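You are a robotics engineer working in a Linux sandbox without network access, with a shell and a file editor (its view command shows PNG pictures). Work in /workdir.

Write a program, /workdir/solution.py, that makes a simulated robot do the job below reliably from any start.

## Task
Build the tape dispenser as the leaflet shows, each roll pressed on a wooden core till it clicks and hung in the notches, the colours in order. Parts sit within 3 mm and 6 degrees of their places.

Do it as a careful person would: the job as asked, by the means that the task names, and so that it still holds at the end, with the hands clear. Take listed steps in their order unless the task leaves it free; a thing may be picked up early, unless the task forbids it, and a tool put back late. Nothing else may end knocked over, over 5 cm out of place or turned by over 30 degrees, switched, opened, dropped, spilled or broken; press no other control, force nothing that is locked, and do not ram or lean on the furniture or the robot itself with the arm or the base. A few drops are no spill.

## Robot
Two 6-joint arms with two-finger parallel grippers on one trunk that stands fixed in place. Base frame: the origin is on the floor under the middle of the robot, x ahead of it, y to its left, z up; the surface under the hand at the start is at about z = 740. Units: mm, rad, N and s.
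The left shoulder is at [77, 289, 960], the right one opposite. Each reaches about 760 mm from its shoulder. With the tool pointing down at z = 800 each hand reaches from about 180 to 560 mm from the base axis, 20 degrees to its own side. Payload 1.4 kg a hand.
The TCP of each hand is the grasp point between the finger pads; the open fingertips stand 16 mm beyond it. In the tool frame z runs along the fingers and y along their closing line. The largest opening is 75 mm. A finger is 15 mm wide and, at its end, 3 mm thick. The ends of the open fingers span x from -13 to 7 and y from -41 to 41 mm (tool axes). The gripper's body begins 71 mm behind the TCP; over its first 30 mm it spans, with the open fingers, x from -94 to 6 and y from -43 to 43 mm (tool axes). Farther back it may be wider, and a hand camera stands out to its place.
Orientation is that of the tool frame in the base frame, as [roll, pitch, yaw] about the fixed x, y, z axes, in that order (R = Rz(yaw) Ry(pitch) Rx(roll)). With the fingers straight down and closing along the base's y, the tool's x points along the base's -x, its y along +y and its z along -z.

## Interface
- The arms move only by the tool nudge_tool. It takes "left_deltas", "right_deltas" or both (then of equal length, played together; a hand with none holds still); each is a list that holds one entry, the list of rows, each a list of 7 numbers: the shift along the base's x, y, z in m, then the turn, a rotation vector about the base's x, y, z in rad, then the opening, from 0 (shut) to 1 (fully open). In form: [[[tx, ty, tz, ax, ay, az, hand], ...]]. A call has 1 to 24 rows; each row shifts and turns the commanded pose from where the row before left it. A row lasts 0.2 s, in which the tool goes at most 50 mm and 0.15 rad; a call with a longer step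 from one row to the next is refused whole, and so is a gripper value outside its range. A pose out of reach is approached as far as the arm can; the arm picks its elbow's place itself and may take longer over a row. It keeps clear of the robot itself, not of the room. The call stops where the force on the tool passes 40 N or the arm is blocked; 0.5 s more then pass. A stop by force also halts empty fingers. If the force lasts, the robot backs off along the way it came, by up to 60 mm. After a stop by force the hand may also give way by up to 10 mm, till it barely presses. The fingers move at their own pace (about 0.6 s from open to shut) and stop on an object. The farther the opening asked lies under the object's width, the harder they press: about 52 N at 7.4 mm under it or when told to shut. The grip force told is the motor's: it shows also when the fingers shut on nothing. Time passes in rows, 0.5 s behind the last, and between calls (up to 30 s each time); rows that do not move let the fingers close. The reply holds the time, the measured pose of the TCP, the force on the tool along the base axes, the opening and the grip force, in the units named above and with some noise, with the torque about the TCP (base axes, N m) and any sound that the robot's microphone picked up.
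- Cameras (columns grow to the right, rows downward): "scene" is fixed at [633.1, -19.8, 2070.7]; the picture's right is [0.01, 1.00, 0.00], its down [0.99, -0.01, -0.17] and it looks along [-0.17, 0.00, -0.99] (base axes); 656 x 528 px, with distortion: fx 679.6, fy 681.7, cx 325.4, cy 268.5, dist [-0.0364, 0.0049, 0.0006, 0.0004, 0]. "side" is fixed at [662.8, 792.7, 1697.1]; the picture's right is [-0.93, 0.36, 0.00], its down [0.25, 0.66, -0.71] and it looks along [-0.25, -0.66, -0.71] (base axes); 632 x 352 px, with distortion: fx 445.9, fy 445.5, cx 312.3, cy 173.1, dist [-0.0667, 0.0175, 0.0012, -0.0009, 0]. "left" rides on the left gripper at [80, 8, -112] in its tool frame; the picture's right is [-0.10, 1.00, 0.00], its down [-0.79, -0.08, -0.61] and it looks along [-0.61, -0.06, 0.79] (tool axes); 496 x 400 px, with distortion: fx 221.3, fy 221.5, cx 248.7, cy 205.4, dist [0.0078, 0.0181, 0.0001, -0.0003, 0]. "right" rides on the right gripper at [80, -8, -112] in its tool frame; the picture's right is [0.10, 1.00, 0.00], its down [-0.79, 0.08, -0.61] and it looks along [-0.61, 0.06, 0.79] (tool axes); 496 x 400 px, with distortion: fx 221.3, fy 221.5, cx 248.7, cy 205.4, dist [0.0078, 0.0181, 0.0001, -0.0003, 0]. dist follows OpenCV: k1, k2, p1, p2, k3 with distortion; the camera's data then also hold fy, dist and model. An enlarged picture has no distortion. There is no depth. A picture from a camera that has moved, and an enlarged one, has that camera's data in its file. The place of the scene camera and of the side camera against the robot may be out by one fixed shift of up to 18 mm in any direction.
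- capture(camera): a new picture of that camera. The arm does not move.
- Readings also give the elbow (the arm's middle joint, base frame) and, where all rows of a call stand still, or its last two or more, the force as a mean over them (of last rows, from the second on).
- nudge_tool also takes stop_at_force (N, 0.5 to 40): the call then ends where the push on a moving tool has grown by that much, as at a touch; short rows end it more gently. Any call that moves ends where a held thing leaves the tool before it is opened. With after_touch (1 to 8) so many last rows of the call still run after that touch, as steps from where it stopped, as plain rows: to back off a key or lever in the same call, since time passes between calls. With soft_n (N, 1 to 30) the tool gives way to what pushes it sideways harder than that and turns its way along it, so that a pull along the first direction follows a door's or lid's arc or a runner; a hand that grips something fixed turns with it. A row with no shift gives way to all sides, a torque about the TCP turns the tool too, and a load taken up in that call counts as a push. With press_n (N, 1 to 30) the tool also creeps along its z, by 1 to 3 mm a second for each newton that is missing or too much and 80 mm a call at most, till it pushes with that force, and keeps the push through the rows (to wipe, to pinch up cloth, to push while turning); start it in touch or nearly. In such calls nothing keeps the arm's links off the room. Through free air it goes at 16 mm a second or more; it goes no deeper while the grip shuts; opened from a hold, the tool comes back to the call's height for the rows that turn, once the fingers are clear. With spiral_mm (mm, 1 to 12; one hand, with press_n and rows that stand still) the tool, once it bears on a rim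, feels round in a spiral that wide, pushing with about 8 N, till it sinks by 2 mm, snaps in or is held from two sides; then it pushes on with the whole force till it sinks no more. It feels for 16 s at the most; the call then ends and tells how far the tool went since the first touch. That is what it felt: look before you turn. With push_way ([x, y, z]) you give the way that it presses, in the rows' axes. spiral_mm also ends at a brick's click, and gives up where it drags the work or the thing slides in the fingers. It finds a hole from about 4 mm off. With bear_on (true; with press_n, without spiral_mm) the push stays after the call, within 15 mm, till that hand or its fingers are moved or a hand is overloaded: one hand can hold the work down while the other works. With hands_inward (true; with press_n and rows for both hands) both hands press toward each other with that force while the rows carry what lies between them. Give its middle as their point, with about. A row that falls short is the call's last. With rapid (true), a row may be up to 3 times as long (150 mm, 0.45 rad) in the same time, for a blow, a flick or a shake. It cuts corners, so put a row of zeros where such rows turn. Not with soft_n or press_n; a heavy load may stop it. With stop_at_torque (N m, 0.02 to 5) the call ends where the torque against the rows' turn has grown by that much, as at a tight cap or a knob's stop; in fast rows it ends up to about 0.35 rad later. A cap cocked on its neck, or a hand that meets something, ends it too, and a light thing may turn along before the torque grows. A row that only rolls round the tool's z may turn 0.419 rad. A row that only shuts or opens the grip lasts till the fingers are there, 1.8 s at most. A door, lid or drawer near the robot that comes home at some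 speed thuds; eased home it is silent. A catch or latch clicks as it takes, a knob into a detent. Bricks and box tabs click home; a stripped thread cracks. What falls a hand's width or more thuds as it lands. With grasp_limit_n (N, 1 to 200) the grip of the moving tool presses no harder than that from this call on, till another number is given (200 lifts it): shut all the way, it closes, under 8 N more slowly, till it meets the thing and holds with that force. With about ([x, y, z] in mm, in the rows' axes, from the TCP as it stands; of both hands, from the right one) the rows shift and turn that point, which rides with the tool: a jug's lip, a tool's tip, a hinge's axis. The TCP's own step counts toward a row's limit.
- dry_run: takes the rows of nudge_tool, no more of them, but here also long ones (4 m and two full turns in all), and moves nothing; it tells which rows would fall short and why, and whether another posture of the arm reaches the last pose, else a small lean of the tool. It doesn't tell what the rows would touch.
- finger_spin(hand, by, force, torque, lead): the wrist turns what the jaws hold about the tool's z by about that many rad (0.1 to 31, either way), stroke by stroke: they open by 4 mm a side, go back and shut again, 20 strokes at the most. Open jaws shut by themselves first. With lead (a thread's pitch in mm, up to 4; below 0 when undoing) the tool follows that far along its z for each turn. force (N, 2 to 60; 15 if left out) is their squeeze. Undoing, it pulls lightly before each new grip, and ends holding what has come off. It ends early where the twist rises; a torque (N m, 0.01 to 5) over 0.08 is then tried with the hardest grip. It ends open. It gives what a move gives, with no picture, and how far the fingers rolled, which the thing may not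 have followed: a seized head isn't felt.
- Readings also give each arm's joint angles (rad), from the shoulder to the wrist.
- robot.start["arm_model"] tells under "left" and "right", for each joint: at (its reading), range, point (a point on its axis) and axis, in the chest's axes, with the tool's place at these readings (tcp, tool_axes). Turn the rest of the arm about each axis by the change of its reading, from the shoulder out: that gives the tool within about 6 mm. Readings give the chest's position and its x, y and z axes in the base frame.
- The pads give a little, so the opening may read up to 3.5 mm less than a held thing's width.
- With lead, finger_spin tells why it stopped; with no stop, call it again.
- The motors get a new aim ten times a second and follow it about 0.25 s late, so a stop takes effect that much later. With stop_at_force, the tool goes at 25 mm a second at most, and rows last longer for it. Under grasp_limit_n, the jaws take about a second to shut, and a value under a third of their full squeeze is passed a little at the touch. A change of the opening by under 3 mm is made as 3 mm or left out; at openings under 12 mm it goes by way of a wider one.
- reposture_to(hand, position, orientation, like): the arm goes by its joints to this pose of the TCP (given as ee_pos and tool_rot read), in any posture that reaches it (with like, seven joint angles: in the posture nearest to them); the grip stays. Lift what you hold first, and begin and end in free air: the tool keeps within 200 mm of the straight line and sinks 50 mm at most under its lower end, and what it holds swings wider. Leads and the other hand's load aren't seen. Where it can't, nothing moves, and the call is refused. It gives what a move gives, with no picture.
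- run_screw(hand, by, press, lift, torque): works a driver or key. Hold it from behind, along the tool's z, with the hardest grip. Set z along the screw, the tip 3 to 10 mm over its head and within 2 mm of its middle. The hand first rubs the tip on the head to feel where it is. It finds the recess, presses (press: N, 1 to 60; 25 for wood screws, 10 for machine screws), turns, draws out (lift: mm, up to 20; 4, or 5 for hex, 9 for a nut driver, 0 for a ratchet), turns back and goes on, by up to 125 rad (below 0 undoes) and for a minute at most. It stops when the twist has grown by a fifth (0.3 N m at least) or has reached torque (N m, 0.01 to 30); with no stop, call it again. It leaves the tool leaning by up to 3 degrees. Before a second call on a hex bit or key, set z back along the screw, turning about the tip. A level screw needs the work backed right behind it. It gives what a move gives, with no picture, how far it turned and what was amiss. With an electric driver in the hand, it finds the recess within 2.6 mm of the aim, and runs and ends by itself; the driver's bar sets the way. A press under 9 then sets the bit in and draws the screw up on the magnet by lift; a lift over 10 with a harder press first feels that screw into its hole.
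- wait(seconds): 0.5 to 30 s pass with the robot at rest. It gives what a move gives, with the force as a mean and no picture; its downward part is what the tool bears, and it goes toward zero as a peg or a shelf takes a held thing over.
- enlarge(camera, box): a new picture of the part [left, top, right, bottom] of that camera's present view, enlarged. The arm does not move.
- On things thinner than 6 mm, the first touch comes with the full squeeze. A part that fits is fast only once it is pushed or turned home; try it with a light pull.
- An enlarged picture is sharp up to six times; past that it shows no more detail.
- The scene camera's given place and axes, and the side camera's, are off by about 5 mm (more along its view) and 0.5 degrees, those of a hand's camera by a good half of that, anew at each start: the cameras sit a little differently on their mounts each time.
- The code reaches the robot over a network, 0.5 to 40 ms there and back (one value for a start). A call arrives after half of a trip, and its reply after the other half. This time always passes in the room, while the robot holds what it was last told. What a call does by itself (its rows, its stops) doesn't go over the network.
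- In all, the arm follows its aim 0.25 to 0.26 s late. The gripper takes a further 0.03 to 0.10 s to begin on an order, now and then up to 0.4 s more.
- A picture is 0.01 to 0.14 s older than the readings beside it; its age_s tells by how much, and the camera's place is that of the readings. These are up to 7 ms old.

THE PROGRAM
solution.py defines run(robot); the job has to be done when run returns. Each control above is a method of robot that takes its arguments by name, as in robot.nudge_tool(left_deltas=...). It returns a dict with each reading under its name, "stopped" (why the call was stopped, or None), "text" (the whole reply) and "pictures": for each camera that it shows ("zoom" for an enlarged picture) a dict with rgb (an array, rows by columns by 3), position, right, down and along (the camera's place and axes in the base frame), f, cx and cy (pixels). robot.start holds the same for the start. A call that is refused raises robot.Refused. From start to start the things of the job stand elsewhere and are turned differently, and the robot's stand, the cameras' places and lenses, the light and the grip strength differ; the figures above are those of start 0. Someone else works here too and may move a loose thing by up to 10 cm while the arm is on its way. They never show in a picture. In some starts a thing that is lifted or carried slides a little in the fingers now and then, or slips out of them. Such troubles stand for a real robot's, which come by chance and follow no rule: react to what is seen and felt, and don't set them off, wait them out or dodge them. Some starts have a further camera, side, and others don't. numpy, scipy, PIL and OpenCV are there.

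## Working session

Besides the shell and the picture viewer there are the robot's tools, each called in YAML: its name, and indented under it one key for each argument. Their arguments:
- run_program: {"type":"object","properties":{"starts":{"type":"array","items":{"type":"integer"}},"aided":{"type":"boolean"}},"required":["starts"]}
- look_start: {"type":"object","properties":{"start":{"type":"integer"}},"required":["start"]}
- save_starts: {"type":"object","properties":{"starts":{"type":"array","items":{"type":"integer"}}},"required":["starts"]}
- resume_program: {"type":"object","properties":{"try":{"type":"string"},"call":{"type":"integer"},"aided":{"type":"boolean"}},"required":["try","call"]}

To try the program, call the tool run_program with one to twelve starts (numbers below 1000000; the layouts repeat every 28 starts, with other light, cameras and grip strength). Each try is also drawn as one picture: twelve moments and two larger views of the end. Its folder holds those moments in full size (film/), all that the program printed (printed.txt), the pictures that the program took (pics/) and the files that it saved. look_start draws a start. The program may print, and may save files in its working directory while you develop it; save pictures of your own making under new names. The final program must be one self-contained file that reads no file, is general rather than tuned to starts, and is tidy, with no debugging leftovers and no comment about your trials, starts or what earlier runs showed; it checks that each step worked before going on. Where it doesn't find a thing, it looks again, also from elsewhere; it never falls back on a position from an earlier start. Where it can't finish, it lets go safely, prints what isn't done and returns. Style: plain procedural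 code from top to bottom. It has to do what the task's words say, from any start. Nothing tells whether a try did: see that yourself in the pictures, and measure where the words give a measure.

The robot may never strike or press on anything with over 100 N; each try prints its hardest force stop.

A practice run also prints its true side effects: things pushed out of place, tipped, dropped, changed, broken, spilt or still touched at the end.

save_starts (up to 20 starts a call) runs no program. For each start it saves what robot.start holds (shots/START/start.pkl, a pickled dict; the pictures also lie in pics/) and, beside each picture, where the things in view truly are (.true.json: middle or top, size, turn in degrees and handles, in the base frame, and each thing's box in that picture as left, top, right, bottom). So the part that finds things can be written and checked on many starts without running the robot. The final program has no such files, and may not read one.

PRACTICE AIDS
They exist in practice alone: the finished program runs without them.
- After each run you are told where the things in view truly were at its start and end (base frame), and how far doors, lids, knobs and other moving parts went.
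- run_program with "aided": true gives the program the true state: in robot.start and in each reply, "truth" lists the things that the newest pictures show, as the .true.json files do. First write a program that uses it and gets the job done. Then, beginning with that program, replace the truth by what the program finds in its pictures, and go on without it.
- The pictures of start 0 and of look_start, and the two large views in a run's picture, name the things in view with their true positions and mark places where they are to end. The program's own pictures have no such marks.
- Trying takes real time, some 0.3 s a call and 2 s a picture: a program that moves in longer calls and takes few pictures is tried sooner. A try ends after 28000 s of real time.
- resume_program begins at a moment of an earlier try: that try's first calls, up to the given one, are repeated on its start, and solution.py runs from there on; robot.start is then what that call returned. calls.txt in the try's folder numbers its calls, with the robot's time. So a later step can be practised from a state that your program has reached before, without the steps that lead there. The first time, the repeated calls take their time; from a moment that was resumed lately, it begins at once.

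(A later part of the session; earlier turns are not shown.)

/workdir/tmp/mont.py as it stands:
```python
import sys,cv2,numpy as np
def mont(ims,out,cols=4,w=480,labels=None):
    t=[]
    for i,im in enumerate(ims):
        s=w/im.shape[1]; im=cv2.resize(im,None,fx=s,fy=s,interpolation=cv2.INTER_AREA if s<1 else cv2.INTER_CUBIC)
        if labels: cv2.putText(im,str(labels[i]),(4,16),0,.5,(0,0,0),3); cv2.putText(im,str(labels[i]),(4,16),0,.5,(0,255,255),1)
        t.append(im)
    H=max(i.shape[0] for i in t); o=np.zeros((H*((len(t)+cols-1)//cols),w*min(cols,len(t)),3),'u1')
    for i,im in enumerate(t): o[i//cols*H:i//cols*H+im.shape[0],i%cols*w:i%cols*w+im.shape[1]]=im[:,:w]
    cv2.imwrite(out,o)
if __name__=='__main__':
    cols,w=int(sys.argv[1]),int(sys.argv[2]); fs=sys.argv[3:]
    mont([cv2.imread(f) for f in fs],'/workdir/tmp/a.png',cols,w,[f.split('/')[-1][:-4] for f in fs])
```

```bash
cd /workdir; cat src/c_shapes.py src/c_sight.py
```

```text
# ---------------------------------------------------------------- shapes of the parts

# How the colour changes on crossing an edge into a part, as weights of red, green and blue.
BRIGHT, DARK, WARM, RED, PALE = (0.4, 0.4, 0.2), (-0.5, -0.4, -0.1), (1.2, 0, -1.2), (1, -1, 0), (0.15, 0.15, 0.7)
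BROWN, ANY = (0.5, -0.8, -0.6), (0, 0, 0)
TAPES = {'red': RED, 'yellow': (0.8, 0.4, -1), 'green': (-0.3, 2, -1.5), 'blue': (-0.2, -0.8, 1.2)}
SLOTS, GAPS, RACK_SLOTS = 29.0 * np.arange(-2, 3), 29.0 * np.arange(-1.5, 2), 36.0 * np.arange(-2, 3)
HOLES = [(x, y) for x in (-38.0, 38.0) for y in (-36.0, 36.0)]
FLOOR, SLOT_FLOOR, BASE_TOP, JIG_TOP, FULL_OPENING = 6.0, 8.0, 16.0, 12.0, 75.0
RAIL_SLOT, RAIL_SEAT, NOTCH, NOTCH_SEAT = -33.0, 27.0, 12.2, 37.6
CORE_PIN, CORE_MIDDLE, ROLL_SEAT = 5.0, 14.0, 6.5
CHEEK_PROFILE = [[(-42, 2), (-40.5, 0), (-35, 0), (-35, 39.5), (-36.2, 42), (-42, 42)],
                 [(-35, 0), (-31, 0), (-31, 34), (-35, 34)],
                 [(-31, 0), (-21, 0), (-21, 30), (-24, 42), (-29.8, 42), (-31, 39.5)],
                 [(-21, 0), (-16, 0), (-16, 30), (-21, 30)],
                 [(-16, 0), (7.7, 0), (7.7, 49.5), (5.3, 53), (-3, 51.5), (-8, 47.6), (-16, 30)],
                 [(7.7, 0), (16.7, 0), (16.7, 33.8), (7.7, 33.8)],
                 [(16.7, 0), (40.5, 0), (42, 2), (42, 40), (36, 49), (25, 53), (19.1, 53), (16.7, 49.5)]]


def block(xs, ys, zs):
    return np.array(list(itertools.product(xs, ys, zs)), float)


def ring(radius, z, x=0.0, y=0.0, sides=24):
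    angles = np.arange(sides) * 2 * np.pi / sides
    return np.c_[x + radius * np.cos(angles), y + radius * np.sin(angles), np.full(sides, z)]


def drum(radius, low, high, sides=32):
    return np.r_[ring(radius, low, sides=sides), ring(radius, high, sides=sides)]


def rectangle(half_x, front, back, z, x=0.0):
    return np.array([(x - half_x, front, z), (x + half_x, front, z), (x + half_x, back, z), (x - half_x, back, z)])


def stroke(start, end, inward, faces, tone, spacing):
    """Samples of a straight edge: place, direction, the way into the part, the normals of its two faces, tone."""
    length = np.linalg.norm(end - start)
    count = int(length / spacing) + 1
    places = start + np.outer((np.arange(count) + 0.5) / count, end - start)
    return np.c_[places, np.tile(np.r_[(end - start) / length, inward, *faces, tone], (count, 1))]


def rim(corners, tone, spacing=3.0):
    """Samples of the edge of a flat face whose corners run anticlockwise."""
    normal = np.cross(corners[1] - corners[0], corners[2] - corners[1])
    normal = normal / np.linalg.norm(normal)
    return np.concatenate([stroke(a, b, np.cross(normal, b - a), (normal, -normal), tone, spacing)
                           for a, b in zip(corners, np.roll(corners, -1, axis=0))])


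def circle(radius, z, tone, x=0.0, y=0.0):
    sides = 12 + 4 * int(radius / 2.5)
    return rim(ring(radius / np.cos(np.pi / sides), z, x, y, sides), tone, 99)


def outline(piece, tone, spacing=3.0):
    """Samples of all edges of a convex piece; each counts where it is seen as part of the silhouette."""
    hull, rows = ConvexHull(piece), []
    for face, neighbours in enumerate(hull.neighbors):
        for corner, other in enumerate(neighbours):
            normals = hull.equations[[face, other], :3]
            if other > face and normals[0] @ normals[1] < 0.9999:
                ends = piece[np.delete(hull.simplices[face], corner)]
                rows.append(stroke(*ends, -normals.sum(0), normals, tone, spacing))
    return np.concatenate(rows)


def make_shape(pieces, edges=(), **spots):
    """A union of convex pieces, with the edges that show in pictures and level spots of a known colour."""
    planes = [np.unique(ConvexHull(piece).equations.round(5), axis=0) for piece in pieces]
    corners = np.concatenate(pieces)
    middle = (corners.min(0) + corners.max(0)) / 2
    shape = SimpleNamespace(planes=np.concatenate(planes), first=np.cumsum([0] + [len(p) for p in planes[:-1]]),
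                            pieces=pieces, corners=corners, middle=middle, spots=spots, edges=None,
                            radius=np.linalg.norm(corners - middle, axis=1).max(),
                            grips=[], turns=[np.eye(4)], stores=[], seats=[])
    if len(edges):
        rows, solid = np.concatenate(edges), new_thing('', shape, np.eye(4))
        place, first, second = rows[:, :3], rows[:, 9:12], rows[:, 12:15]
        exposed = [distance(solid, place + 0.6 * a - 0.3 * b) > 0 for a, b in ((first, second), (second, first))]
        shape.edges = rows[exposed[0] & (exposed[1] | ((first * second).sum(1) < -0.99))]
        shape.skin = shape.edges[np.unique(np.round(shape.edges[:, :3] / 7), axis=0, return_index=True)[1], :3]
    return shape


def new_thing(name, shape, where, on=None):
    return SimpleNamespace(name=name, shape=shape, pose=where, on=on, lost=False, fallen=False)


def distance(thing, points):
    """A lower bound of each point's distance from the thing; below 0 inside it."""
    planes = thing.shape.planes
    heights = apply(inverse(thing.pose), points) @ planes[:, :3].T + planes[:, 3]
    return np.maximum.reduceat(heights, thing.shape.first, axis=1).min(1)


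def hides(thing, points, eye):
    """Which of the points the thing hides from the eye."""
    planes, local = thing.shape.planes, inverse(thing.pose)
    here = apply(local, points) @ planes[:, :3].T + planes[:, 3] + 0.35
    rate = planes[:, :3] @ apply(local, eye) + planes[:, 3] + 0.35 - here
    crossing = -here / np.where(np.abs(rate) < 1e-9, 1e-9, rate)
    enter = np.maximum.reduceat(np.where(rate < 0, crossing, 0), thing.shape.first, axis=1)
    leave = np.minimum.reduceat(np.where(rate < 0, 1, crossing), thing.shape.first, axis=1)
    return (np.maximum(enter, 0) < np.minimum(leave, 1)).any(1)


def base_shape():
    edges = [rim(rectangle(6.3, -42.5, 42.5, BASE_TOP, x), DARK, 4) for x in SLOTS]
    edges = np.concatenate(edges + [rim(rectangle(75, -42.5, 50.5, BASE_TOP), BRIGHT, 4)])
    stripe = rim(rectangle(75, -50.5, -42.5, BASE_TOP), RED, 4)
    ribs = [block(xs, (-50.5, 50.5), (0, BASE_TOP)) for xs in np.r_[-75, np.c_[SLOTS - 6.3, SLOTS + 6.3].ravel(), 75].reshape(-1, 2)]
    bars = [block((-75, 75), ys, (0, BASE_TOP)) for ys in ((-50.5, -42.5), (42.5, 50.5))]
    return make_shape([block((-75, 75), (-50.5, 50.5), (0, SLOT_FLOOR)), *ribs, *bars], [edges[edges[:, 1] > -42.4], stripe],
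                      red=block(np.arange(-68, 69, 8), [-46.5], [BASE_TOP]),
                      wood=block((-70, -43.5, -14.5, 14.5, 43.5, 70), (-30, 0, 30, 45), [BASE_TOP]))


def jig_shape():
    edges = [rim(rectangle(62, -60, 60, JIG_TOP), BRIGHT, 5)] + [circle(4.7, JIG_TOP, DARK, *hole) for hole in HOLES]
    return make_shape([block((-62, 62), (-60, 60), (0, JIG_TOP))], edges,
                      wood=block(np.arange(-56, 57, 14), np.arange(-54, 55, 18), [JIG_TOP]),
                      mat=rim(rectangle(70, -68, 68, JIG_TOP), ANY, 12)[:, :3])


def cheek_pieces(x=0.0, z=0.0):
    return [np.array([(x + side, u, z + v) for side in (-5, 5) for u, v in piece], float) for piece in CHEEK_PROFILE]


def cheek_shape():
    tops = [rim(rectangle(4.99, front, front + 5.8, 42), BRIGHT, 2) for front in (-42, -29.8)]
    return make_shape(cheek_pieces(), [outline(piece, BROWN, 2.5) for piece in cheek_pieces()] + tops)


def rack_shape(loaded):
    """The rack, with or without the five cheeks that stand in it."""
    tray = block((-84.7, 84.7), (-49.6, 49.6), (0, JIG_TOP))
    cheeks = [piece for x in RACK_SLOTS for piece in cheek_pieces(x, FLOOR)] if loaded else []
    edges = [rim(rectangle(84.7, -49.6, 49.6, JIG_TOP), BRIGHT, 4), outline(tray, WARM, 5)]
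    return make_shape([tray] + cheeks, edges + [outline(piece, BROWN, 8) for piece in cheeks],
                      timber=block(np.arange(-78, 79, 12), np.arange(-42, 43, 12), [JIG_TOP]),
                      mat=rim(rectangle(97, -60, 60, JIG_TOP), ANY, 12)[:, :3])


def holder_shape(loaded):
    """The rail's holder, with or without the rail."""
    tray, rail = block((-79, 79), (-11.9, 11.9), (0, JIG_TOP)), [block((-71, 71), (-1.5, 1.5), (FLOOR, FLOOR + 22))]
    return make_shape([tray] + rail * loaded, [rim(rectangle(79, -11.9, 11.9, JIG_TOP), BRIGHT), outline(tray, WARM, 5)],
                      timber=block(np.arange(-72, 73, 12), (-8, 8), [JIG_TOP]),
                      mat=np.r_[block(np.r_[-70:-20:12, 70:20:-12], (-26, 26), [JIG_TOP]), block((-90, 90), (-8, 8), [JIG_TOP])])


def rail_shape():
    """The rail: a bar with the teeth of its comb below it."""
    ends = np.r_[-71, np.c_[SLOTS - 5.3, SLOTS + 5.3].ravel(), 71].reshape(-1, 2)
    pieces = [block((-71, 71), (-1.5, 1.5), (7, 22))] + [block(xs, (-1.5, 1.5), (0, 7)) for xs in ends]
    return make_shape(pieces, [outline(piece, ANY, 2.5) for piece in pieces])


def core_pieces():
    body = np.r_[drum(15.3, ROLL_SEAT, 21.7), ring(14, 23, sides=32)]
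    return [drum(3.75, 0, 28, 12), drum(17.5, CORE_PIN, ROLL_SEAT), body]


def core_shape():
    _, flange, body = core_pieces()
    return make_shape(core_pieces(), [outline(flange, WARM, 4), outline(body, WARM, 3), circle(3.4, 28, PALE)],
                      core=np.r_[ring(7, 20, sides=8), ring(12, 20, sides=12)])


def roll_shape(colour, z=0.0, core=()):
    """A roll whose lower face lies at z, on the given pieces of a core or by itself."""
    tape = drum(24, z, z + 15, 40)
    edges = [outline(tape, TAPES[colour], 4), circle(17, z + 15, PALE), circle(15.7, z + 15, DARK)]
    return make_shape([tape, *core], edges + [outline(piece, ANY, 4) for piece in core[1:2]],
                      **{colour: ring(20.7, z + 15, sides=16)})


def leaflet_shape():
    front = np.array([(-210, 0, 0), (210, 0, 0), (210, 146, 263), (-210, 146, 263)], float)
    return make_shape([np.r_[front, block((-210, 210), (0.1, 190), (0, 1))]], [rim(front, PALE, 8)])


def finger_section(z):
    """How far a finger reaches along the tool's -x at that z, and how thick it is there."""
    levels = (-70, -63, -60, -50, -40, -20, 0, 16)
    return (np.interp(z, levels, (-100, -100, -92, -68, -55, -35, -18, -5)),
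            np.interp(z, levels, (23, 23, 23, 20, 16, 8, 5.5, 3)))


def finger_shape(sign):
    def slab(levels):
        return np.concatenate([block((finger_section(z)[0], 6), (0, sign * finger_section(z)[1]), [z]) for z in levels])
    return make_shape([slab((16, 0, -20)), slab((-20, -40)), slab((-40, -70))])


def jaws_shape():
    """Both fingers, wide open, as the hand's camera sees them: their near edges lean a little toward it."""
    lean = shift(4.2, 0, 15.7) @ pose(ry(-0.08)) @ shift(-6, 0, -16)
    fingers = [[apply(lean, piece + (0, sign * FULL_OPENING / 2, 0)) for piece in FINGERS[sign].pieces] for sign in FINGERS]
    return make_shape([*fingers[0], *fingers[1], apply(lean, PALM.pieces[0])],
                      [outline(piece, DARK, 2) for pieces in fingers for piece in pieces[:2]])


def finger_balls():
    """Balls (x, y, z, radius) on the skin of one finger, y counted from its inner face."""
    balls = []
    for z in (16, 12, 8, 4, 0, -5, -10, -15, -21, -28, -36, -44, -52, -60, -68):
        reach, thickness = finger_section(z)
        for x in np.linspace(reach, 6, int((6 - reach) / (4 + 0.14 * (16 - z))) + 2):
            balls += [(x, y, z, 0.04 * (16 - z)) for y in (0, thickness)]
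    return np.array(balls)


def body_balls():
    """Balls (x, y, z, radius) that cover the gripper's body, its motors and the hand's camera."""
    balls = [(*point, 8) for point in block(np.linspace(-91, 3, 7), np.linspace(-40, 40, 6), (-75, -96))]
    balls += [(-44, 0, z, 37) for z in (-115, -140, -166, -185)] + [(-88, 0, -111, 22)]
    balls += [(x, 0, -133, 14) for x in (0, 20, 40, 60)]
    return np.array(balls + [(94, 0, -131, 27), (84, 0, -117, 14)], float)


BASE, JIG, CHEEK, RAIL, CORE, LEAFLET = (build() for build in (base_shape, jig_shape, cheek_shape, rail_shape,
                                                               core_shape, leaflet_shape))
RACK, FULL_RACK, HOLDER, FULL_HOLDER = rack_shape(False), rack_shape(True), holder_shape(False), holder_shape(True)
ROLLS = {colour: roll_shape(colour) for colour in TAPES}
SPOOLS = {colour: roll_shape(colour, ROLL_SEAT, core_pieces()) for colour in TAPES}
FINGERS = {sign: finger_shape(sign) for sign in (-1, 1)}
PALM = make_shape([block((-100, 6), (-43, 43), (-100, -66)), block((-100, -11), (-33, 33), (-215, -100))])
EYE_MOUNT = make_shape([block((-11, 112), (-22, 22), (-150, -108))])
LIMB, WRIST = make_shape([drum(45, -45, 300, 10)]), make_shape([drum(36, -36, 102, 10)])
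TRUNK = make_shape([block((-75, 165), (-430, 430), (800, 875)), drum(30, 800, 1800, 8)]
                   + [drum(50, 800, 1000, 8) + (60, y, 0) for y in (-300, 300)])
JAWS, FINGER_BALLS, BODY_BALLS = jaws_shape(), finger_balls(), body_balls()


def hand_solids(tool, opening):
    fingers = [new_thing('finger', FINGERS[sign], tool @ shift(y=sign * opening / 2)) for sign in FINGERS]
    return fingers + [new_thing('palm', PALM, tool)]


# ---------------------------------------------------------------- finding parts in pictures

# Each colour as log(red / green) and log(blue / green), with how far each may stray.
COLOURS = {'mat': (-0.45, -0.08, 0.2, 0.12), 'wood': (0.13, -0.22, 0.08, 0.13), 'timber': (0.25, -0.4, 0.2, 0.3),
           'core': (0.3, -0.43, 0.09, 0.13), 'red': (0.85, -0.03, 0.25, 0.15), 'yellow': (0.12, -0.75, 0.1, 0.22),
           'green': (-0.42, -0.31, 0.15, 0.08), 'blue': (-0.37, 0.46, 0.22, 0.2)}
ON_TABLE = np.array([1, 1, 0.05, 0.0005, 0.0005, 0.01])
EDGE_DOUBT = 0.3  # by how many mm blur may make a whole outline look smaller or larger


def others(*left_out):
    """The things whose places are known, but for these."""
    return [thing for thing in job.things
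            if not (thing.lost or thing.on and thing.on.lost or any(thing is out for out in left_out))]


def in_view(picture, points, blockers):
    """Which of the points the picture shows."""
    eye = picture.pose[:3, 3]
    shown = in_frame(picture, project(picture, points), 4) & ((points - eye) @ picture.pose[:3, 2] > 20)
    for thing in blockers + picture.hand:
        ways, centre = points[shown] - eye, apply(thing.pose, thing.shape.middle) - eye
        near = np.linalg.norm(np.cross(ways, centre), axis=1) < thing.shape.radius * np.linalg.norm(ways, axis=1)
        index = np.nonzero(shown)[0][near]
        if len(index):
            shown[index] = ~hides(thing, points[index], eye)
    return shown


def edge_samples(picture, shape, where, blockers):
    """The visible samples of a shape's edges: places, pixels, inward normals in the picture, tones, weights."""
    view = apply(inverse(where), picture.pose[:3, 3]) - shape.edges[:, :3]
    view /= np.linalg.norm(view, axis=1, keepdims=True)
    first, second = shape.edges[:, 9:12], shape.edges[:, 12:15]
    facing = (first * view).sum(1) * (second * view).sum(1) < 0.02 * np.minimum((first * second).sum(1), 0)
    rows, view = shape.edges[facing], view[facing]
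    shown = in_view(picture, apply(where, rows[:, :3]), blockers + [new_thing('', shape, where)])
    rows, view = rows[shown], view[shown]
    points = apply(where, rows[:, :3])
    pixels = project(picture, points)
    along, inward = (project(picture, points + 0.01 * rows[:, k:k + 3] @ where[:3, :3].T) - pixels for k in (3, 6))
    normals = along[:, ::-1] * (-1, 1) / (np.linalg.norm(along, axis=1, keepdims=True) + 1e-9)
    normals *= np.sign((normals * inward).sum(1, keepdims=True))
    return SimpleNamespace(points=points, pixels=pixels, normals=normals, tones=rows[:, 15:],
                           weights=np.linalg.norm(np.cross(rows[:, 3:6], view), axis=1),
                           scale=picture.f / ((points - picture.pose[:3, 3]) @ picture.pose[:3, 2]))


def edge_responses(picture, samples, reach):
    """How strongly the picture changes in the expected way, at each pixel's step along the samples' normals."""
    steps = np.arange(-reach - 1, reach + 2)
    places = samples.pixels[:, None] + steps[:, None] * samples.normals[:, None]
    beside = 1.3 * samples.normals[:, None, ::-1] * (-1, 1)
    profile = sum(sample(picture.rgb, places + k * beside) for k in (-1, 0, 1)) / 3
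    change = (profile[:, 2:] - profile[:, :-2]) / 2 / (gaussian_filter1d(profile, 4, axis=1)[:, 1:-1] + 12)
    response = np.where(samples.tones.any(1)[:, None], (change * samples.tones[:, None]).sum(2),
                        0.5 * np.linalg.norm(change, axis=2))
    return gaussian_filter1d(response, 0.6, axis=1)


def saturate(response):
    return np.maximum(response, 0) / (np.abs(response) + 0.03)


def evidence(shape, where, pictures, slack=0.6, blockers=()):
    """The strength of the edges found within slack (mm) of the shape's, and the most that it could be."""
    found = expected = 0.0
    for picture in pictures:
        samples = edge_samples(picture, shape, where, list(blockers))
        if len(samples.points):
            near = np.abs(np.arange(-12, 13)) <= np.maximum(slack * samples.scale, 1)[:, None]
            weights = samples.weights * np.minimum(samples.scale, 1.5) ** 2
            found += weights @ (saturate(edge_responses(picture, samples, 12)) * near).max(1)
            expected += weights.sum()
    return found, expected


def fit(thing, pictures, doubt, frame=None, blockers=None):
    """Moves a thing till its edges lie on the pictures'. doubt is how far it may shift and turn in that frame."""
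    first, blockers = thing.pose, others(thing) if blockers is None else blockers
    frame = first if frame is None else frame
    x, rng, doubt = np.zeros(6), np.random.default_rng(0), np.asarray(doubt, float)

    def moved(x):
        return frame @ twist(np.eye(4), x) @ inverse(frame) @ first

    def measure(scatter):
        for picture in pictures:
            samples = edge_samples(picture, thing.shape, moved(x), blockers)
            if len(samples.points) > 3:
                J = np.stack([((project(picture, apply(moved(x + 1e-3 * step) @ inverse(moved(x)), samples.points))
                                - samples.pixels) * samples.normals).sum(1) * 1e3 for step in np.eye(6)], axis=1)
                spread = np.median(np.linalg.norm(J * scatter, axis=1))
                yield samples, J, spread, edge_responses(picture, samples, int(min(3 * spread + 4, 70)))

    width = np.linalg.norm(doubt * np.r_[1, 1, 1, np.full(3, thing.shape.radius / 2)])
    for share in (1, 0.4, 0.16, 0.06):
        if share * width > 0.7:
            tries = np.r_[np.zeros((1, 6)), rng.normal(size=(1200, 6)) * doubt * share]
            score, total = np.zeros(len(tries)), 1.0
            for samples, J, spread, response in measure(doubt * share):
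                table = maximum_filter1d(saturate(response), 1 + 2 * int(0.15 * spread + 0.7), axis=1)
                table = gaussian_filter1d(table, 0.1 * spread + 0.5, axis=1)
                steps = np.clip(np.rint(tries @ J.T) + table.shape[1] // 2, 0, table.shape[1] - 1).astype(int)
                weights = samples.weights * np.minimum(samples.scale, 1.5) ** 2
                score, total = score + table[np.arange(len(J)), steps] @ weights, total + weights.sum()
            x = x + tries[np.argmax(score / total - 0.006 * (((x + tries) / doubt) ** 2).sum(1))]
    shrink, prior = 0.0, np.r_[doubt, EDGE_DOUBT] ** -2.0
    for window in (2.5, 1.5, 1.0):
        H, pull = np.diag(prior), -prior * np.r_[x, shrink]
        for samples, J, _, response in measure(np.zeros(6)):
            steps, rows, J = np.arange(-3, 4) - shrink * samples.scale[:, None], np.arange(len(J)), np.c_[J, samples.scale]
            peaks = (response[:, 1:-1] >= response[:, :-2]) & (response[:, 1:-1] >= response[:, 2:])
            merit = saturate(response[:, 1:-1]) ** 2 * peaks / (1 + (steps / window) ** 2)
            before, top, after = (response[rows, merit.argmax(1) + k] for k in range(3))
            error = steps[rows, merit.argmax(1)] + (after - before) / np.maximum(2 * (2 * top - before - after), 1e-6)
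            weight = 0.25 * samples.weights * (merit.max(1) > 0) * saturate(top) ** 2
            weight /= (1 + (error / window) ** 2) ** 2 * (0.4 ** 2 + (0.25 * samples.scale) ** 2)
            H, pull = H + J.T * weight @ J, pull + J.T @ (weight * error)
        step = np.linalg.solve(H, pull)
        x, shrink = x + step[:6], shrink + step[6]
    found, expected = evidence(thing.shape, moved(x), pictures, blockers=blockers)
    return SimpleNamespace(pose=moved(x), score=found / (expected + 10), seen=expected, x=x,
                           doubt=np.sqrt(np.diag(np.linalg.inv(H)))[:6], shrink=shrink)


def colour_match(picture, pixels, colour):
    """How well the picture has that colour at these pixels, from 0 to 1."""
    if picture.chroma is None:
        light = np.log(cv2.GaussianBlur(picture.rgb, (0, 0), 1) + 4)
        picture.chroma = light[..., ::2] - light[..., 1:2]
        on_mat = picture.chroma[mat_mask(picture) > 0]
        if len(on_mat) > 5000:
            picture.chroma -= np.clip(np.median(on_mat, axis=0) - COLOURS['mat'][:2], -0.1, 0.1)
    return np.exp(-0.5 * (((sample(picture.chroma, pixels) - COLOURS[colour][:2]) / COLOURS[colour][2:]) ** 2).sum(-1))


def candidates(shape, pictures, yaws):
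    """Yields the level poses at which the pictures show the shape's colours, the best first, each with its match."""
    level, step = next(iter(shape.spots.values()))[0, 2], 3.0
    points = plane_points(AREA_LOW, AREA_HIGH, step, level)
    maps, total = dict.fromkeys(shape.spots, 0.0), 0.15
    tall = [thing for thing in others() if thing.shape.radius > 45 and apply(thing.pose, thing.shape.corners)[:, 2].max() > 25]
    for picture in pictures:
        pixels = project(picture, points)
        shown = in_view(picture, points.reshape(-1, 3), tall).reshape(points.shape[:2])
        sharpness = picture.f * picture.pose[2, 3] / ((points - picture.pose[:3, 3]) ** 2).sum(2)
        weight = shown * np.minimum(sharpness, 1) ** 2 * (sample(picture.rgb, pixels).max(2) > 30)
        total = total + weight
        for colour in maps:
            maps[colour] = maps[colour] + weight * colour_match(picture, pixels, colour)
    half, scores = int(shape.radius / step) + 8, []
    for yaw in yaws:
        scores.append(0)
        for colour, spots in shape.spots.items():
            kernel = np.zeros((2 * half + 1, 2 * half + 1), np.float32)
            np.add.at(kernel, tuple(np.rint((spots @ rz(yaw).T)[:, 1::-1].T / step).astype(int) + half), 1 / len(spots))
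            scores[-1] += cv2.filter2D((maps[colour] / total).astype(np.float32), -1, kernel,
                                       borderType=cv2.BORDER_CONSTANT) / len(maps)
    match, turned = np.max(scores, axis=0), np.argmax(scores, axis=0)
    best = match - 0.6 * cv2.blur(match, (25, 25))
    while best.max() > 0.1:
        at = np.unravel_index(np.argmax(best), best.shape)
        yield flat(*points[at][:2], yaws[turned[at]]), match[at]
        best[np.linalg.norm(points - points[at], axis=2) < 24] = 0
```

```bash
cd /workdir; cat dev/hook.py; cat tmp/ins.py; cat tmp/stat.py; cat tmp/lib.py
```

```text
# ---- development hooks (never in the final program)
import pickle, time, traceback, copy, functools
np.set_printoptions(precision=2,suppress=True,linewidth=200)
LOG=[]; NP=[0]; NC=[0]; RT=[0.0]; T0=time.time()
_out=open('debug.txt','w'); _print=print
def note(*a): _print(*a,file=_out,flush=True)
def print(*a): note('PRINT',*a); _print('[%d]'%NC[0],*a)
def _small(p): 
    q=copy.copy(p); q.rgb=cv2.imencode('.jpg',np.clip(p.rgb[...,::-1],0,255).astype('u1'),[1,95,cv2.IMWRITE_JPEG_SAMPLING_FACTOR,cv2.IMWRITE_JPEG_SAMPLING_FACTOR_444])[1]
    for k in list(vars(q)):
        if k not in('rgb','f','centre','size','told','pose','support','n'): delattr(q,k)
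    return q
def _shape_name(s):
    for k,v in globals().items():
        if v is s: return k
    for k in('ROLLS','SPOOLS'):
        for c,v in globals()[k].items():
            if v is s: return '%s[%r]'%(k,c)
def _x(x): return '[%.1f %.1f %.1f | %.1f %.1f %.1f]'%(*x[:3],*np.degrees(x[3:]))
TRUTH=[None]; BENCH=[None]
def _mid(t): return apply(t.pose,t.shape.middle)
def _tl(tr): return tr['things'] if isinstance(tr,dict) else tr
def _true(t,tr=None):
    tr=tr or TRUTH[0]
    if not tr or BENCH[0] is None: return None
    key=t.name.replace(' roll',' tape')
    c=[(np.linalg.norm(apply(inverse(BENCH[0]),q['centre'])-_mid(t)),k,q) for k,q in enumerate(_tl(tr)) if key in q['name']]
    return min(c)[2] if c else None
def _err(t,axes=None):
    q=_true(t)
    if not q: return ''
    e=_mid(t)-apply(inverse(BENCH[0]),np.array(q['centre'])+(0,0,.5*(t.name=='cheek')))
    return 'ERR %s tilt %s/%.1f'%(e if axes is None else e@axes,q.get('tilt'),np.degrees(np.arccos(min(abs(t.pose[2,2]),1))))
def _register():
    tr=job.robot.start.get('truth')
    if not tr: return
    r=[q for q in _tl(tr) if q['name']=='notched cheek']; yaw=np.radians(r[0]['yaw'])
    BENCH[0]=flat(0,0,yaw,740); BENCH[0][:2,3]=inverse(job.trunk.pose)[:2,3]+inverse(job.trunk.pose)[:2,:2]@(300,100)-rz(yaw)[:2,:2]@(300,100)
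    for k in range(3):
        e=[np.array(q['centre'])-apply(BENCH[0],_mid(t)) for t in job.cheeks+job.rolls+job.cores+[job.base,job.rail] for q in [_true(t,tr)] if q]
        m=np.median(e,axis=0); e=np.array(e); ok=np.linalg.norm((e-m)[:,:2],axis=1)<2
        BENCH[0][:2,3]+=(e[ok].mean(0) if ok.any() else m)[:2]
    note('registered',np.abs(e[:,:2]).max(0))
class _Robot:
    def __init__(s,r): s.r=r; s.start=r.start; s.Refused=r.Refused
    def __getattr__(s,k):
        def f(**a):
            NC[0]+=1; r=getattr(s.r,k)(**a); RT[0]=r.get('time_s',RT[0])
            if 'left_contact_force' in r: s.last=r
            if k in('capture','enlarge'): TRUTH[0]=r.get('truth')
            return r
        return f
_photograph=photograph
def photograph(camera,box=None):
    p=_photograph(camera,box); NP[0]+=1; p.n=NC[0]
    if camera not in('left','right'): LOG.append(dict(kind='scene',pic=_small(p),cam=camera))
    return p
_sight=sight
def sight(arm,*a,**k):
    before=tool_now(arm); p=_sight(arm,*a,**k); d=gap(tool_now(arm),before)
    note('    sight %d %s n=%d jump'%(p.n,arm.name,p.support),_x(d),'tcp',tool_now(arm)[:3,3].round(1),'w %.1f'%arm.width)
    LOG.append(dict(kind='sight',pic=_small(p),cam=arm.name,eye=arm.eye.copy(),width=arm.width,held=arm.held and arm.held.name,in_hand=arm.in_hand,
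       things=[(t.name,_shape_name(t.shape),t.pose.copy()) for t in job.things],fits=[],truth=TRUTH[0],bench=BENCH[0]))
    p.entry=LOG[-1]
    return p
_fit=fit
def fit(thing,pictures,doubt,frame=None,blockers=None):
    f=_fit(thing,pictures,doubt,frame,blockers)
    if len(pictures)==1 and hasattr(pictures[0],'entry'):
        note('      fit %s %.2f/%d'%(thing.name,f.score,f.seen),_x(f.x),'+-',f.doubt[:3].round(1),_err(new_thing(thing.name,thing.shape,f.pose),pictures[0].tool[:3,:3] if holder_of(thing) else None))
        pictures[0].entry['fits'].append(dict(name=thing.name,shape=_shape_name(thing.shape),first=thing.pose.copy(),pose=f.pose,camera=pictures[0].pose.copy(),doubt=doubt,frame=frame,score=f.score))
    return f
_send=send
def send(arm,aims):
    c=NC[0]; st=_send(arm,aims); r=job.robot.last; aim=joints_for(arm.side,aims[-1])
    txt=[l for l in arm.heard.split('\n') if l.strip() and not l.startswith(('time_s','left_','right_','chest ','stops so far','left joints allow','right joints allow'))]
    F=np.array(r[arm.name+'_contact_force'])
    if aim is not None:
        lag=(aim-arm.motors)*1e3
        if VERBOSE or txt or st: note('      send %d %s lag'%(NC[0],arm.name[0]),lag.round().astype(int),'F',F.round().astype(int),'w %.1f'%arm.width,' | '.join(txt)[:150])
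    LOG.append(dict(kind='send',n=NC[0],arm=arm.name,aim=aim,motors=arm.motors.copy(),F=F,M=r[arm.name+'_wrist_torque'],stopped=st,text=arm.heard if txt or st else '',lag=arm.lag.copy()))
    return st
VERBOSE=False
def _traced(name,depth,after=None):
    g=globals()[name]
    def f(*a,**k):
        note('  '*depth+'%s %s  (call %d, t %.0f, real %.0f)'%(name,' '.join(str(getattr(x,'name',x)) for x in a if hasattr(x,'name') or isinstance(x,(str,float,int))),NC[0],RT[0],time.time()-T0))
        r=g(*a,**k)
        if after: note('  '*depth+' ->',after(r,*a))
        return r
    globals()[name]=f
for _n in('fit_part','press_roll','hang_roll','stand_core','search','place_base','put_down','look_again','drag','inspect','leave'):
    if _n in globals(): _traced(_n,0)
_traced('find_everything',0,lambda r,s:_register())
_ch=check_hold
def check_hold(arm,p,*a):
    r=_ch(arm,p,*a); note('      hold',_x(gap(arm.in_hand@arm.grip.tool,np.eye(4))),_err(arm.held,p.tool[:3,:3]),'SUSPECT'*int(r)); return r
_traced('pick',1,lambda r,th,arm,grip,spin:'tilt %d w %.1f in-hand %s'%(np.degrees(np.arccos(-tool_now(arm)[2,2])),arm.width,_x(gap(arm.in_hand@grip.tool,np.eye(4)))))
_traced('hand_over',1,lambda r,g,goals:'w %.1f in-hand %s'%(partner(g).width,_x(gap(partner(g).in_hand@partner(g).grip.tool,np.eye(4)))))
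_traced('line_up',1,lambda r,arm,goal,*a:_x(offset(arm,goal)))
_traced('bear_down',1,lambda r,arm,goal,*a:_x(offset(arm,goal))+' F %s'%np.round(job.robot.last[arm.name+'_contact_force']))
_traced('let_go',1); _traced('confirm',1)
_glide=glide
def glide(arm,goal,step=10.0):
    t=tool_now(arm); r=_glide(arm,goal,step); x=gap(tool_now(arm),goal); LOG.append(dict(kind='glide',miss=x,way=gap(goal,t),q=arm.motors.copy()))
    if np.linalg.norm(x[:3])>4: note('      glide %.0f q3 %.2f miss'%(np.linalg.norm(gap(goal,t)[:3]),arm.motors[2]),_x(x))
    return r
_leave=leave
def leave():
    _leave()
    if FINAL_LOOK:
        tiles=look_from_above(); LOG.append(dict(kind='final',things=[(t.name,_shape_name(t.shape),t.pose.copy()) for t in job.things]))
        note('final',' '.join('%s %.2f/%d'%(t.name[:5],f.score,f.seen) for t in others() if t.shape.grips for f in [_fit(t,tiles,play_of(t))]))
FINAL_LOOK=True
def dump(): pickle.dump(LOG,open('log.pkl','wb'))
_run=run
def run(robot):
    try: _run(_Robot(robot))
    except Exception: print(traceback.format_exc()[-700:]); note(traceback.format_exc())
    note('END call %d t %.0f real %.0f cpu %.0f'%(NC[0],RT[0],time.time()-T0,time.process_time())); dump()
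exec(open('/workdir/tmp/lib.py').read())
import re
rows=[]
for run in sys.argv[1:]:
  for d in sorted(glob.glob(f'/workdir/runs/{run}_start*')):
    s=int(d.split('start')[1]); L=pickle.load(open(d+'/log.pkl','rb')); S={e['pic'].n:e for e in L if e['kind']=='sight'}
    T=open(d+'/debug.txt').read().split('\n'); step=''
    for i,l in enumerate(T):
        if re.match(r'(fit_part|stand_core|hang_roll|press_roll|put_down|set_down)',l): step=l
        m=re.match(r'  bear_down (\w+) 3.0 +\(call (\d+)',l)
        if m and step.startswith('fit_part cheek') and int(m[2]) in S:
            e=S[int(m[2])]; g=lambda t:np.array(t.split('[')[1].split(']')[0].replace('|','').split(),float)
            a=g(T[i-1]); j=i+1
            while '->' not in T[j]: j+=1
            b=g(T[j]); base=[f for f in e['fits'] if f['name']=='base'][-1]; B=base['pose']
            tool=base['camera']@inverse(e['eye']); c=tool@e['in_hand']; I=inverse(e['bench']); tr=e['truth']['things'] if isinstance(e['truth'],dict) else e['truth']
            tb=[q for q in tr if 'base' in q['name']]; mid=apply(c,CHEEK.middle)
            tc=min([q for q in tr if 'cheek' in q['name']],key=lambda q:np.linalg.norm(apply(I,q['centre'])-mid))
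            est=apply(inverse(B),mid); true=(apply(I,tc['centre'])-(apply(I,tb[0]['centre']) if tb else apply(B,BASE.middle)))@B[:3,:3]+(0,0,8.5)
            slot=SLOTS[np.argmin(abs(SLOTS-est[0]))]; o=(slot,0,8+26.5); out=(mid-apply(I,(60,300 if m[1]=='left' else -300,740)))@B[:3,:3]
            rows.append((run,s,int(m[2]),m[1][0],np.degrees(np.arccos(-tool[2,2])),np.degrees(np.arctan2(out[0],out[1])),np.hypot(*out[:2]),*(est-o),*(true-o),*(b-a)[:2],b[2],b[3],a[3],a[5]))
pickle.dump(rows,open('/workdir/tmp/INS.pkl','wb'))
R=np.array([r[4:] for r in rows]); ok=R[:,11]<2.67
print(len(R),ok.mean())
print('tilt az dist | est xyz | true xyz | dx dy zend rx')
for r,k in zip(rows,ok):
    if not k: print('%s %d %d %s  %2.0f %3.0f %3.0f | %4.1f %4.1f %4.1f | %4.1f %4.1f %4.1f | %4.1f %4.1f %4.1f %4.1f  (%.1f %.1f)'%r)
for lo,hi in((0,25),(25,42),(42,52),(52,70)):
    m=(R[:,0]>=lo)&(R[:,0]<hi); print(lo,hi,m.sum(),'ok %.2f'%ok[m].mean(),'mean',R[m&ok].mean(0)[3:12],'sd',R[m&ok].std(0)[3:12])
import re,glob,sys,collections,numpy as np
for r in sys.argv[1:]:
  for f in sorted(glob.glob(f'/workdir/runs/{r}_*/debug.txt')):
    L=open(f).read().split('\n'); step=''; o=[]; n=0; cur=None
    for i,l in enumerate(L):
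        m=re.match(r'(fit_part|stand_core|hang_roll|press_roll) (\w+)',l)
        if m:
            if n>1: o.append(f'{step}x{n}')
            step=m[2] if m[1]=='fit_part' else m[1][:5]; n=0
        if l.startswith('  pick') and step=='stand' and 'roll' in l:
            if n>1: o.append(f'{step}x{n}')
            step='press'; n=0
        if l.startswith('  line_up'): n+=1
        if l.startswith('inspect'): o.append('I')
        if 'SUSPECT' in l: o.append('s')
        if 'blocked' in l: o.append('B')
        if 'thud' in l: o.append('THUD')
        if 'left the tool' in l: o.append('DROP')
        if l.startswith('  hand_over') and step!='hang_': o.append('H'+step)
    if n>1: o.append(f'{step}x{n}')
    print(f.split('/')[-2],' '.join(o))
import sys,glob,pickle,json,time; sys.path.insert(0,'/workdir/tmp')
from mont import mont
for _f in sorted(glob.glob('/workdir/src/*.py')): exec(compile(open(_f).read(),_f,'exec'))
np.set_printoptions(precision=2,suppress=True,linewidth=200)
def load_start(s): return pickle.load(open(f'/workdir/shots/{s}/start.pkl','rb'))
def truths(s):
    th={}
    for f in glob.glob(f'/workdir/shots/{s%28}/pics/*.true.json'):
        for t in json.load(open(f))['things']: th[(t['name'],tuple(t['centre']))]=t
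    return list(th.values())
def bench_truth(s):
    r=[t for t in truths(s) if t['name']=='combed rail'][0]
    return flat(*r['centre'][:2],np.radians(r['yaw']),740)@shift(-125,-70)
def bgr(p): return np.clip(p.rgb[...,::-1],0,255).astype('u1').copy()
def ortho(p,low,high,step=1,z=0): return np.clip(sample(p.rgb,project(p,plane_points(low,high,step,z)))[::-1,:,::-1],0,255).astype('u1').copy()
def rect(p,O,U,V,ur,vr,res=.15,tick=5):
    us=np.arange(*ur,res);vs=np.arange(vr[1],vr[0],-res);A,B=np.meshgrid(us,vs)
    X=np.array(O,float)+A[...,None]*np.array(U,float)+B[...,None]*np.array(V,float)
    o=np.clip(sample(p.rgb,project(p,X))[...,::-1],0,255).astype('u1').copy()
    for a in np.arange(np.ceil(ur[0]/tick)*tick,ur[1],tick):
        for b in np.arange(np.ceil(vr[0]/tick)*tick,vr[1],tick):
            cv2.circle(o,(int(round((a-ur[0])/res)),int(round((vr[1]-b)/res))),1,(255,0,255),-1)
        if a%(2*tick)==0: cv2.putText(o,'%d'%a,(int((a-ur[0])/res)-10,o.shape[0]-3),0,.4,(255,0,255),1)
    for b in np.arange(np.ceil(vr[0]/tick)*tick,vr[1],tick):
        if b%(2*tick)==0: cv2.putText(o,'%d'%b,(0,int((vr[1]-b)/res)+4),0,.4,(255,0,255),1)
    return o
def load_log(run,s=None):
    L=pickle.load(open(glob.glob(f'/workdir/runs/{run}*/log.pkl' if s is None else f'/workdir/runs/{run}_start{s}/log.pkl')[0],'rb'))
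    for e in L:
        if 'pic' in e:
            p=e['pic']; p.rgb=cv2.imdecode(p.rgb,1)[...,::-1].astype('f4'); p.chroma=None; p.hand=hand_solids(p.pose@inverse(e['eye']),e['width']) if 'eye' in e else []
    return L
S15=[2,4,5,7,9,11,12,13,15,19,21,27]
def tiles_of(L): return [e['pic'] for e in L if e['kind']=='scene' and e['cam']=='scene'][1:7]
def mosaic(tiles,low=(-60,-60),high=(720,450),step=1,z=0):
    P=plane_points(low,high,step,z); out=np.zeros(P.shape[:2]+(3,),'f4'); best=np.full(P.shape[:2],0.)
    for p in tiles:
        px=project(p,P); d=np.minimum(px,p.size-1-px).min(-1); m=d>best; out[m]=sample(p.rgb,px)[m]; best[m]=d[m]
    return np.clip(out[::-1,:,::-1],0,255).astype('u1').copy()

def overlay(p,things,k=2,crop=None,blockers=None):
    im=cv2.resize(bgr(p),None,fx=k,fy=k,interpolation=cv2.INTER_CUBIC); allp=[]
    for t in things:
        if t.shape.edges is None: continue
        S=edge_samples(p,t.shape,t.pose,[b for b in (things if blockers is None else blockers) if b is not t])
        for q in S.pixels: cv2.circle(im,tuple(np.rint((q+.5)*k-.5).astype(int)),1,(255,0,255),-1)
    if crop is not None:
        px=(project(p,apply(crop.pose,crop.shape.corners))+.5)*k; c=(px.min(0)+px.max(0))/2; r=np.ptp(px,axis=0).max()/2*1.3
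        im=cv2.warpAffine(im,np.array([[1,0,r-c[0]],[0,1,r-c[1]]]).round(),(int(2*r),int(2*r)))
    return im
def scene_of(run,s):
    L=load_log(run,s); job.things=[]; job.scene=[e for e in L if e['kind']=='scene'][0]['pic']; T=tiles_of(L); find_mat(job.scene); refine_scene(T); return L,T

def things_of(e): return [new_thing(n,eval(s),p) for n,s,p in e['things'] if s]
def entry(L,n): return [e for e in L if e['kind']=='sight' and e['pic'].n==n][0]
def show(run,s,ns,cols=3,w=520,out='tmp/a.png',crop=None,k=2):
    L=load_log(run,s); ims=[]; lab=[]
    for n in ns:
        e=entry(L,n); p=e['pic']; TH=things_of(e)
        im=cv2.resize(bgr(p),None,fx=k,fy=k,interpolation=cv2.INTER_CUBIC); last=None
        for f in e['fits']:
            sh=eval(f['shape']); p.pose=f['camera']; p.hand=hand_solids(p.pose@inverse(e['eye']),e['width'])
            S=edge_samples(p,sh,f['pose'],[b for b in TH if not(b.shape is sh and np.abs(b.pose-f['first']).max()<8)])
            for q in S.pixels: cv2.circle(im,tuple(np.rint((q+.5)*k-.5).astype(int)),1,(255,0,255) if f['name']==e['held'] else (255,255,0),-1)
            if crop and crop in f['name']: last=(project(p,apply(f['pose'],sh.corners))+.5)*k
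        if not e['fits']: im=overlay(p,TH,k)
        if last is not None:
            c=(last.min(0)+last.max(0))/2; r=np.ptp(last,axis=0).max()/2*1.4
            im=cv2.warpAffine(im,np.array([[1,0,r-c[0]],[0,1,r-c[1]]]).round(),(int(2*r),int(2*r)))
        ims.append(im); lab.append(n)
    mont(ims,out,cols,w,lab)
def later_tiles(L,k):
    "k-th set of scene tiles (0 = first), posed; call scene_of first"
    T=[e['pic'] for e in L if e['kind']=='scene' and e['cam']=='scene'][1+6*k:7+6*k]
    for t in T: t.pose=job.scene.pose@inverse(job.scene.told)@t.told
    return T
```

```bash
cd /workdir; python tmp/ins.py 029 030; python tmp/stat.py 030
```

```text
166 0.6927710843373494
tilt az dist | est xyz | true xyz | dx dy zend rx
029 169 181 l  56  -3 628 |  0.4 -0.6 10.5 | -0.0  1.0 11.0 |  0.1  3.0  5.8  1.1  (0.1 0.1)
029 169 215 l  55  -6 629 |  0.3 -1.6  7.9 | -0.1  0.8  8.0 |  0.8  2.9  5.0  0.7  (-0.3 0.1)
029 171 176 l  55   2 604 |  0.1 -1.1 10.4 |  0.0  1.4 10.0 |  0.1  2.6  7.3  1.0  (-0.0 0.1)
029 171 212 l  55  -1 607 | -0.3 -1.2  9.3 | -0.7  1.3  9.0 |  0.0  2.8  6.3  1.0  (-0.0 0.0)
029 171 263 l  54  -4 612 | -0.4 -1.2  9.9 | -0.7 -0.1  9.9 |  0.0  4.6  6.5  1.3  (0.0 -0.1)
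029 174 104 l  46  41 590 | -1.0 -0.2 10.8 | -1.0  1.0 11.0 |  1.2  0.6  6.0  0.9  (-0.0 0.1)
029 174 135 l  46  41 588 | -1.4 -1.3 15.0 | -2.0  0.2 10.0 |  1.0  2.2 10.0  1.8  (-0.1 0.1)
029 174 149 l  46  40 588 |  0.4 -1.2 11.5 | -0.0  0.4  6.0 | -0.4  1.3  5.2  0.5  (0.2 0.1)
029 174 235 l  47  40 582 | -0.5 -0.2 10.2 | -1.1  3.5 10.1 | -0.4  2.8  6.3  1.0  (-0.2 0.1)
029 175 134 l  39  83 429 | -1.3 -0.1  9.2 | -1.4  0.2 10.0 | -0.8  1.0  6.9  0.5  (0.1 -0.1)
029 175 147 l  39  83 429 | -1.6  0.3 11.1 | -1.4  0.2 11.0 | -1.1  0.3  7.6  0.5  (0.1 0.2)
029 175 218 l  50  82 372 | -1.1 -0.5  9.4 | -1.1  1.3  9.1 |  1.2  0.5  5.8  0.1  (0.1 0.4)
029 175 226 l  50  82 371 | -2.1 -1.0 11.1 | -2.0  0.6 11.1 |  0.8  0.4  7.5 -0.1  (-0.1 0.1)
029 175 241 l  50  82 373 |  0.2 -0.3 11.2 |  0.2  1.1 11.1 | -0.1  0.1  5.7  0.1  (0.0 0.0)
029 175 253 l  50  81 370 | -1.8 -0.2 10.2 | -2.0  0.7 10.0 |  0.6 -0.2  7.5  0.1  (-0.1 0.1)
029 175 272 l  50  81 372 | -0.5  2.0 11.4 | -0.2  3.3 12.0 |  0.0  0.5  6.8  0.6  (-0.0 -0.2)
029 176 170 l  54  -9 580 |  0.3 -0.7 11.3 | -0.7  0.2 11.0 |  0.3  1.2  4.9  1.0  (0.0 -0.1)
029 180 226 l  20  29 504 | -0.7 -0.6 10.9 | -1.0 -0.7 11.0 | -0.6 -0.6  7.3  0.0  (0.0 0.1)
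029 193 117 l  46  -5 589 | -0.5 -0.5 11.3 | -0.7  1.4 11.0 |  0.5  0.0  5.9  0.4  (0.3 -0.0)
029 193 125 l  46  -5 588 | -0.3 -1.4 12.4 |  0.0  0.9 12.0 |  0.5  0.3  4.9  0.4  (0.1 0.1)
029 193 158 l  46  -5 588 |  1.6 -1.1  8.7 |  1.4  1.1  8.0 | -1.0  3.6  6.4  1.1  (-0.0 -0.1)
029 193 166 l  46  -6 588 | -1.1 -1.1 11.1 | -1.4  0.9 11.0 |  0.6  0.2  6.1  0.0  (-0.1 0.3)
029 193 176 l  46  -6 590 |  0.0  0.7 11.0 | -0.2  3.9 11.0 | -0.6  2.7  6.3  0.9  (0.3 -0.1)
029 194 202 l  46 -12 485 | -0.4 -0.3 11.1 | -0.7  2.4 11.0 |  0.0  0.3  5.7  0.8  (0.2 0.0)
029 194 210 l  46 -12 484 |  0.7 -2.2 10.3 |  0.7  0.4 10.0 | -0.2  0.6  4.6  0.4  (-0.2 0.1)
029 194 224 l  46 -12 485 |  1.0 -0.4 10.6 |  0.7  2.4  9.9 | -0.6  2.3  5.9  1.1  (0.2 0.1)
029 194 232 l  46 -12 485 | -0.8 -0.7 10.7 | -1.4  1.7  9.9 | -0.2  1.0  5.3  0.8  (0.2 -0.2)
029 194 242 l  46 -13 488 |  0.1  0.6 10.5 |  0.7  3.2  9.9 | -0.1  3.1  6.0  1.1  (0.0 -0.0)
029 195 106 l  10  34 343 |  0.1 -1.7 10.4 | -0.0 -2.2 11.0 | -0.6 -0.5  7.0 -0.3  (-0.1 -0.2)
030 169 116 l  50   2 624 |  0.1 -0.6 12.3 | -0.7  0.7 13.0 |  0.2  0.4  4.3  0.5  (-0.1 -0.1)
030 169 166 l  55  -1 625 |  0.2 -0.6 10.4 | -0.7  0.3 11.0 |  0.0  2.2  5.7  0.8  (0.2 0.1)
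030 169 179 l  54  -1 625 | -0.1 -2.8  9.3 | -0.7 -1.4 10.0 |  0.1  3.4  4.2  0.9  (-0.4 0.1)
030 169 196 l  55  -2 629 |  1.5 -0.5 10.7 |  1.4  1.9 12.0 | -0.2  0.3  4.2  0.5  (0.1 0.0)
030 169 204 l  55  -2 630 | -1.7 -0.3 11.9 | -2.1  1.3 13.0 |  0.9  3.7  6.8  1.5  (0.1 -0.0)
030 169 221 l  54  -2 631 |  0.2  0.9 12.3 | -0.0  2.0 14.0 |  0.7  3.7  5.5  1.4  (0.2 -0.2)
030 192 73 l  30   5 546 | -0.2 -1.6  9.6 | -0.7 -2.0 10.0 |  0.8 -0.4  6.3  0.1  (-0.0 -0.1)
030 195 149 l  10  25 315 |  0.3 -1.3 11.9 | -0.3 -0.7 12.0 | -0.8 -1.4  7.4 -0.4  (0.1 -0.0)
030 196 129 l  29   2 522 | -0.1 -1.5 10.2 |  0.0 -1.4 11.0 |  0.6 -0.3  5.3 -0.1  (-0.1 0.1)
030 197 154 l  55  -3 629 |  0.6 -0.2 11.7 |  0.6  1.9 12.0 |  0.1  3.2  5.5  1.4  (0.1 -0.1)
030 197 173 l  55  -3 627 |  0.2 -2.2  9.7 |  0.7 -1.0 10.0 | -0.3  2.5  4.4  0.6  (0.1 0.0)
030 197 220 l  54  -6 631 |  0.4 -1.6 10.3 | -0.1  0.6 10.0 | -0.8  5.5  6.1  1.4  (-0.0 -0.2)
030 197 246 l  55  -6 631 | -0.2 -1.5 10.7 | -0.8 -0.2 11.0 |  0.8  2.1  5.0  1.1  (0.3 -0.1)
030 197 273 l  54  -6 631 |  2.0 -1.5  9.1 |  2.1 -0.4  9.9 | -0.5  3.9  5.2  1.4  (-0.1 -0.0)
030 197 283 l  55  -6 632 | -1.3 -1.2 10.6 | -1.5  0.2 10.9 |  0.2  4.8  7.1  1.4  (0.0 0.1)
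030 197 309 l  55  -6 633 |  0.0 -0.1  9.0 |  0.6  1.0 10.0 |  0.7  1.7  4.9  0.7  (-0.2 0.1)
030 199 163 l  55  -1 604 |  0.2 -0.8 10.7 |  0.7  1.4 11.0 | -0.3  4.3  6.4  1.3  (0.3 0.1)
030 199 210 l  54  -3 606 | -0.0 -0.6  9.8 |  0.7  2.3 10.0 | -0.1  2.6  6.8  1.2  (-0.1 0.0)
030 201 83 l  40  -9 571 |  0.5 -0.9 10.6 |  1.1 -0.1 10.9 | -0.4  0.6  4.8  0.4  (0.1 0.1)
030 201 175 l  50 -18 591 |  0.8 -0.9  9.6 |  1.6  0.1 10.0 | -0.5  0.8  4.5  0.3  (0.1 -0.1)
030 202 120 l  46  41 590 | -1.1 -1.0  8.3 | -1.0  1.9  8.0 |  0.4  0.2  5.2  0.6  (-0.2 0.0)
030 202 188 l  30  37 553 | -0.4 -1.1 10.0 | -1.0  0.0 10.0 |  0.4  0.8  5.7  0.3  (-0.2 0.2)
0 25 21 ok 0.86 mean [-0.44 -1.09 10.4  -0.41 -0.89 10.99  0.27  0.46 -0.25] sd [0.37 0.37 0.87 0.59 0.57 0.88 0.39 0.43 0.46]
25 42 52 ok 0.88 mean [-0.04 -0.94 10.4  -0.12 -0.48 10.71  0.06  0.13 -0.51] sd [0.49 0.57 1.25 0.66 0.81 1.19 0.55 0.58 0.39]
42 52 55 ok 0.60 mean [-0.05 -1.27 10.54 -0.3  -0.43 10.84  0.28 -0.05 -0.49] sd [0.55 0.83 1.18 0.77 0.86 1.25 0.66 0.64 0.63]
52 70 38 ok 0.47 mean [ 0.31 -1.88 10.19  0.23 -0.42 10.38 -0.01  0.44 -0.44] sd [0.45 0.72 1.03 0.53 0.96 1.3  0.6  0.45 0.59]
030_start169 I cheekx2 s I I s cheekx6
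030_start180 I standx3
030_start192 I cheekx2
030_start194 
030_start195 s I I cheekx2
030_start196 s I cheekx2 s
030_start197 I cheekx3 I I cheekx6
030_start198 
030_start199 I cheekx2 I cheekx2
030_start200 s
030_start201 I cheekx2 I cheekx2 I standx2
030_start202 I cheekx2 I cheekx2 I standx2 I standx2
```

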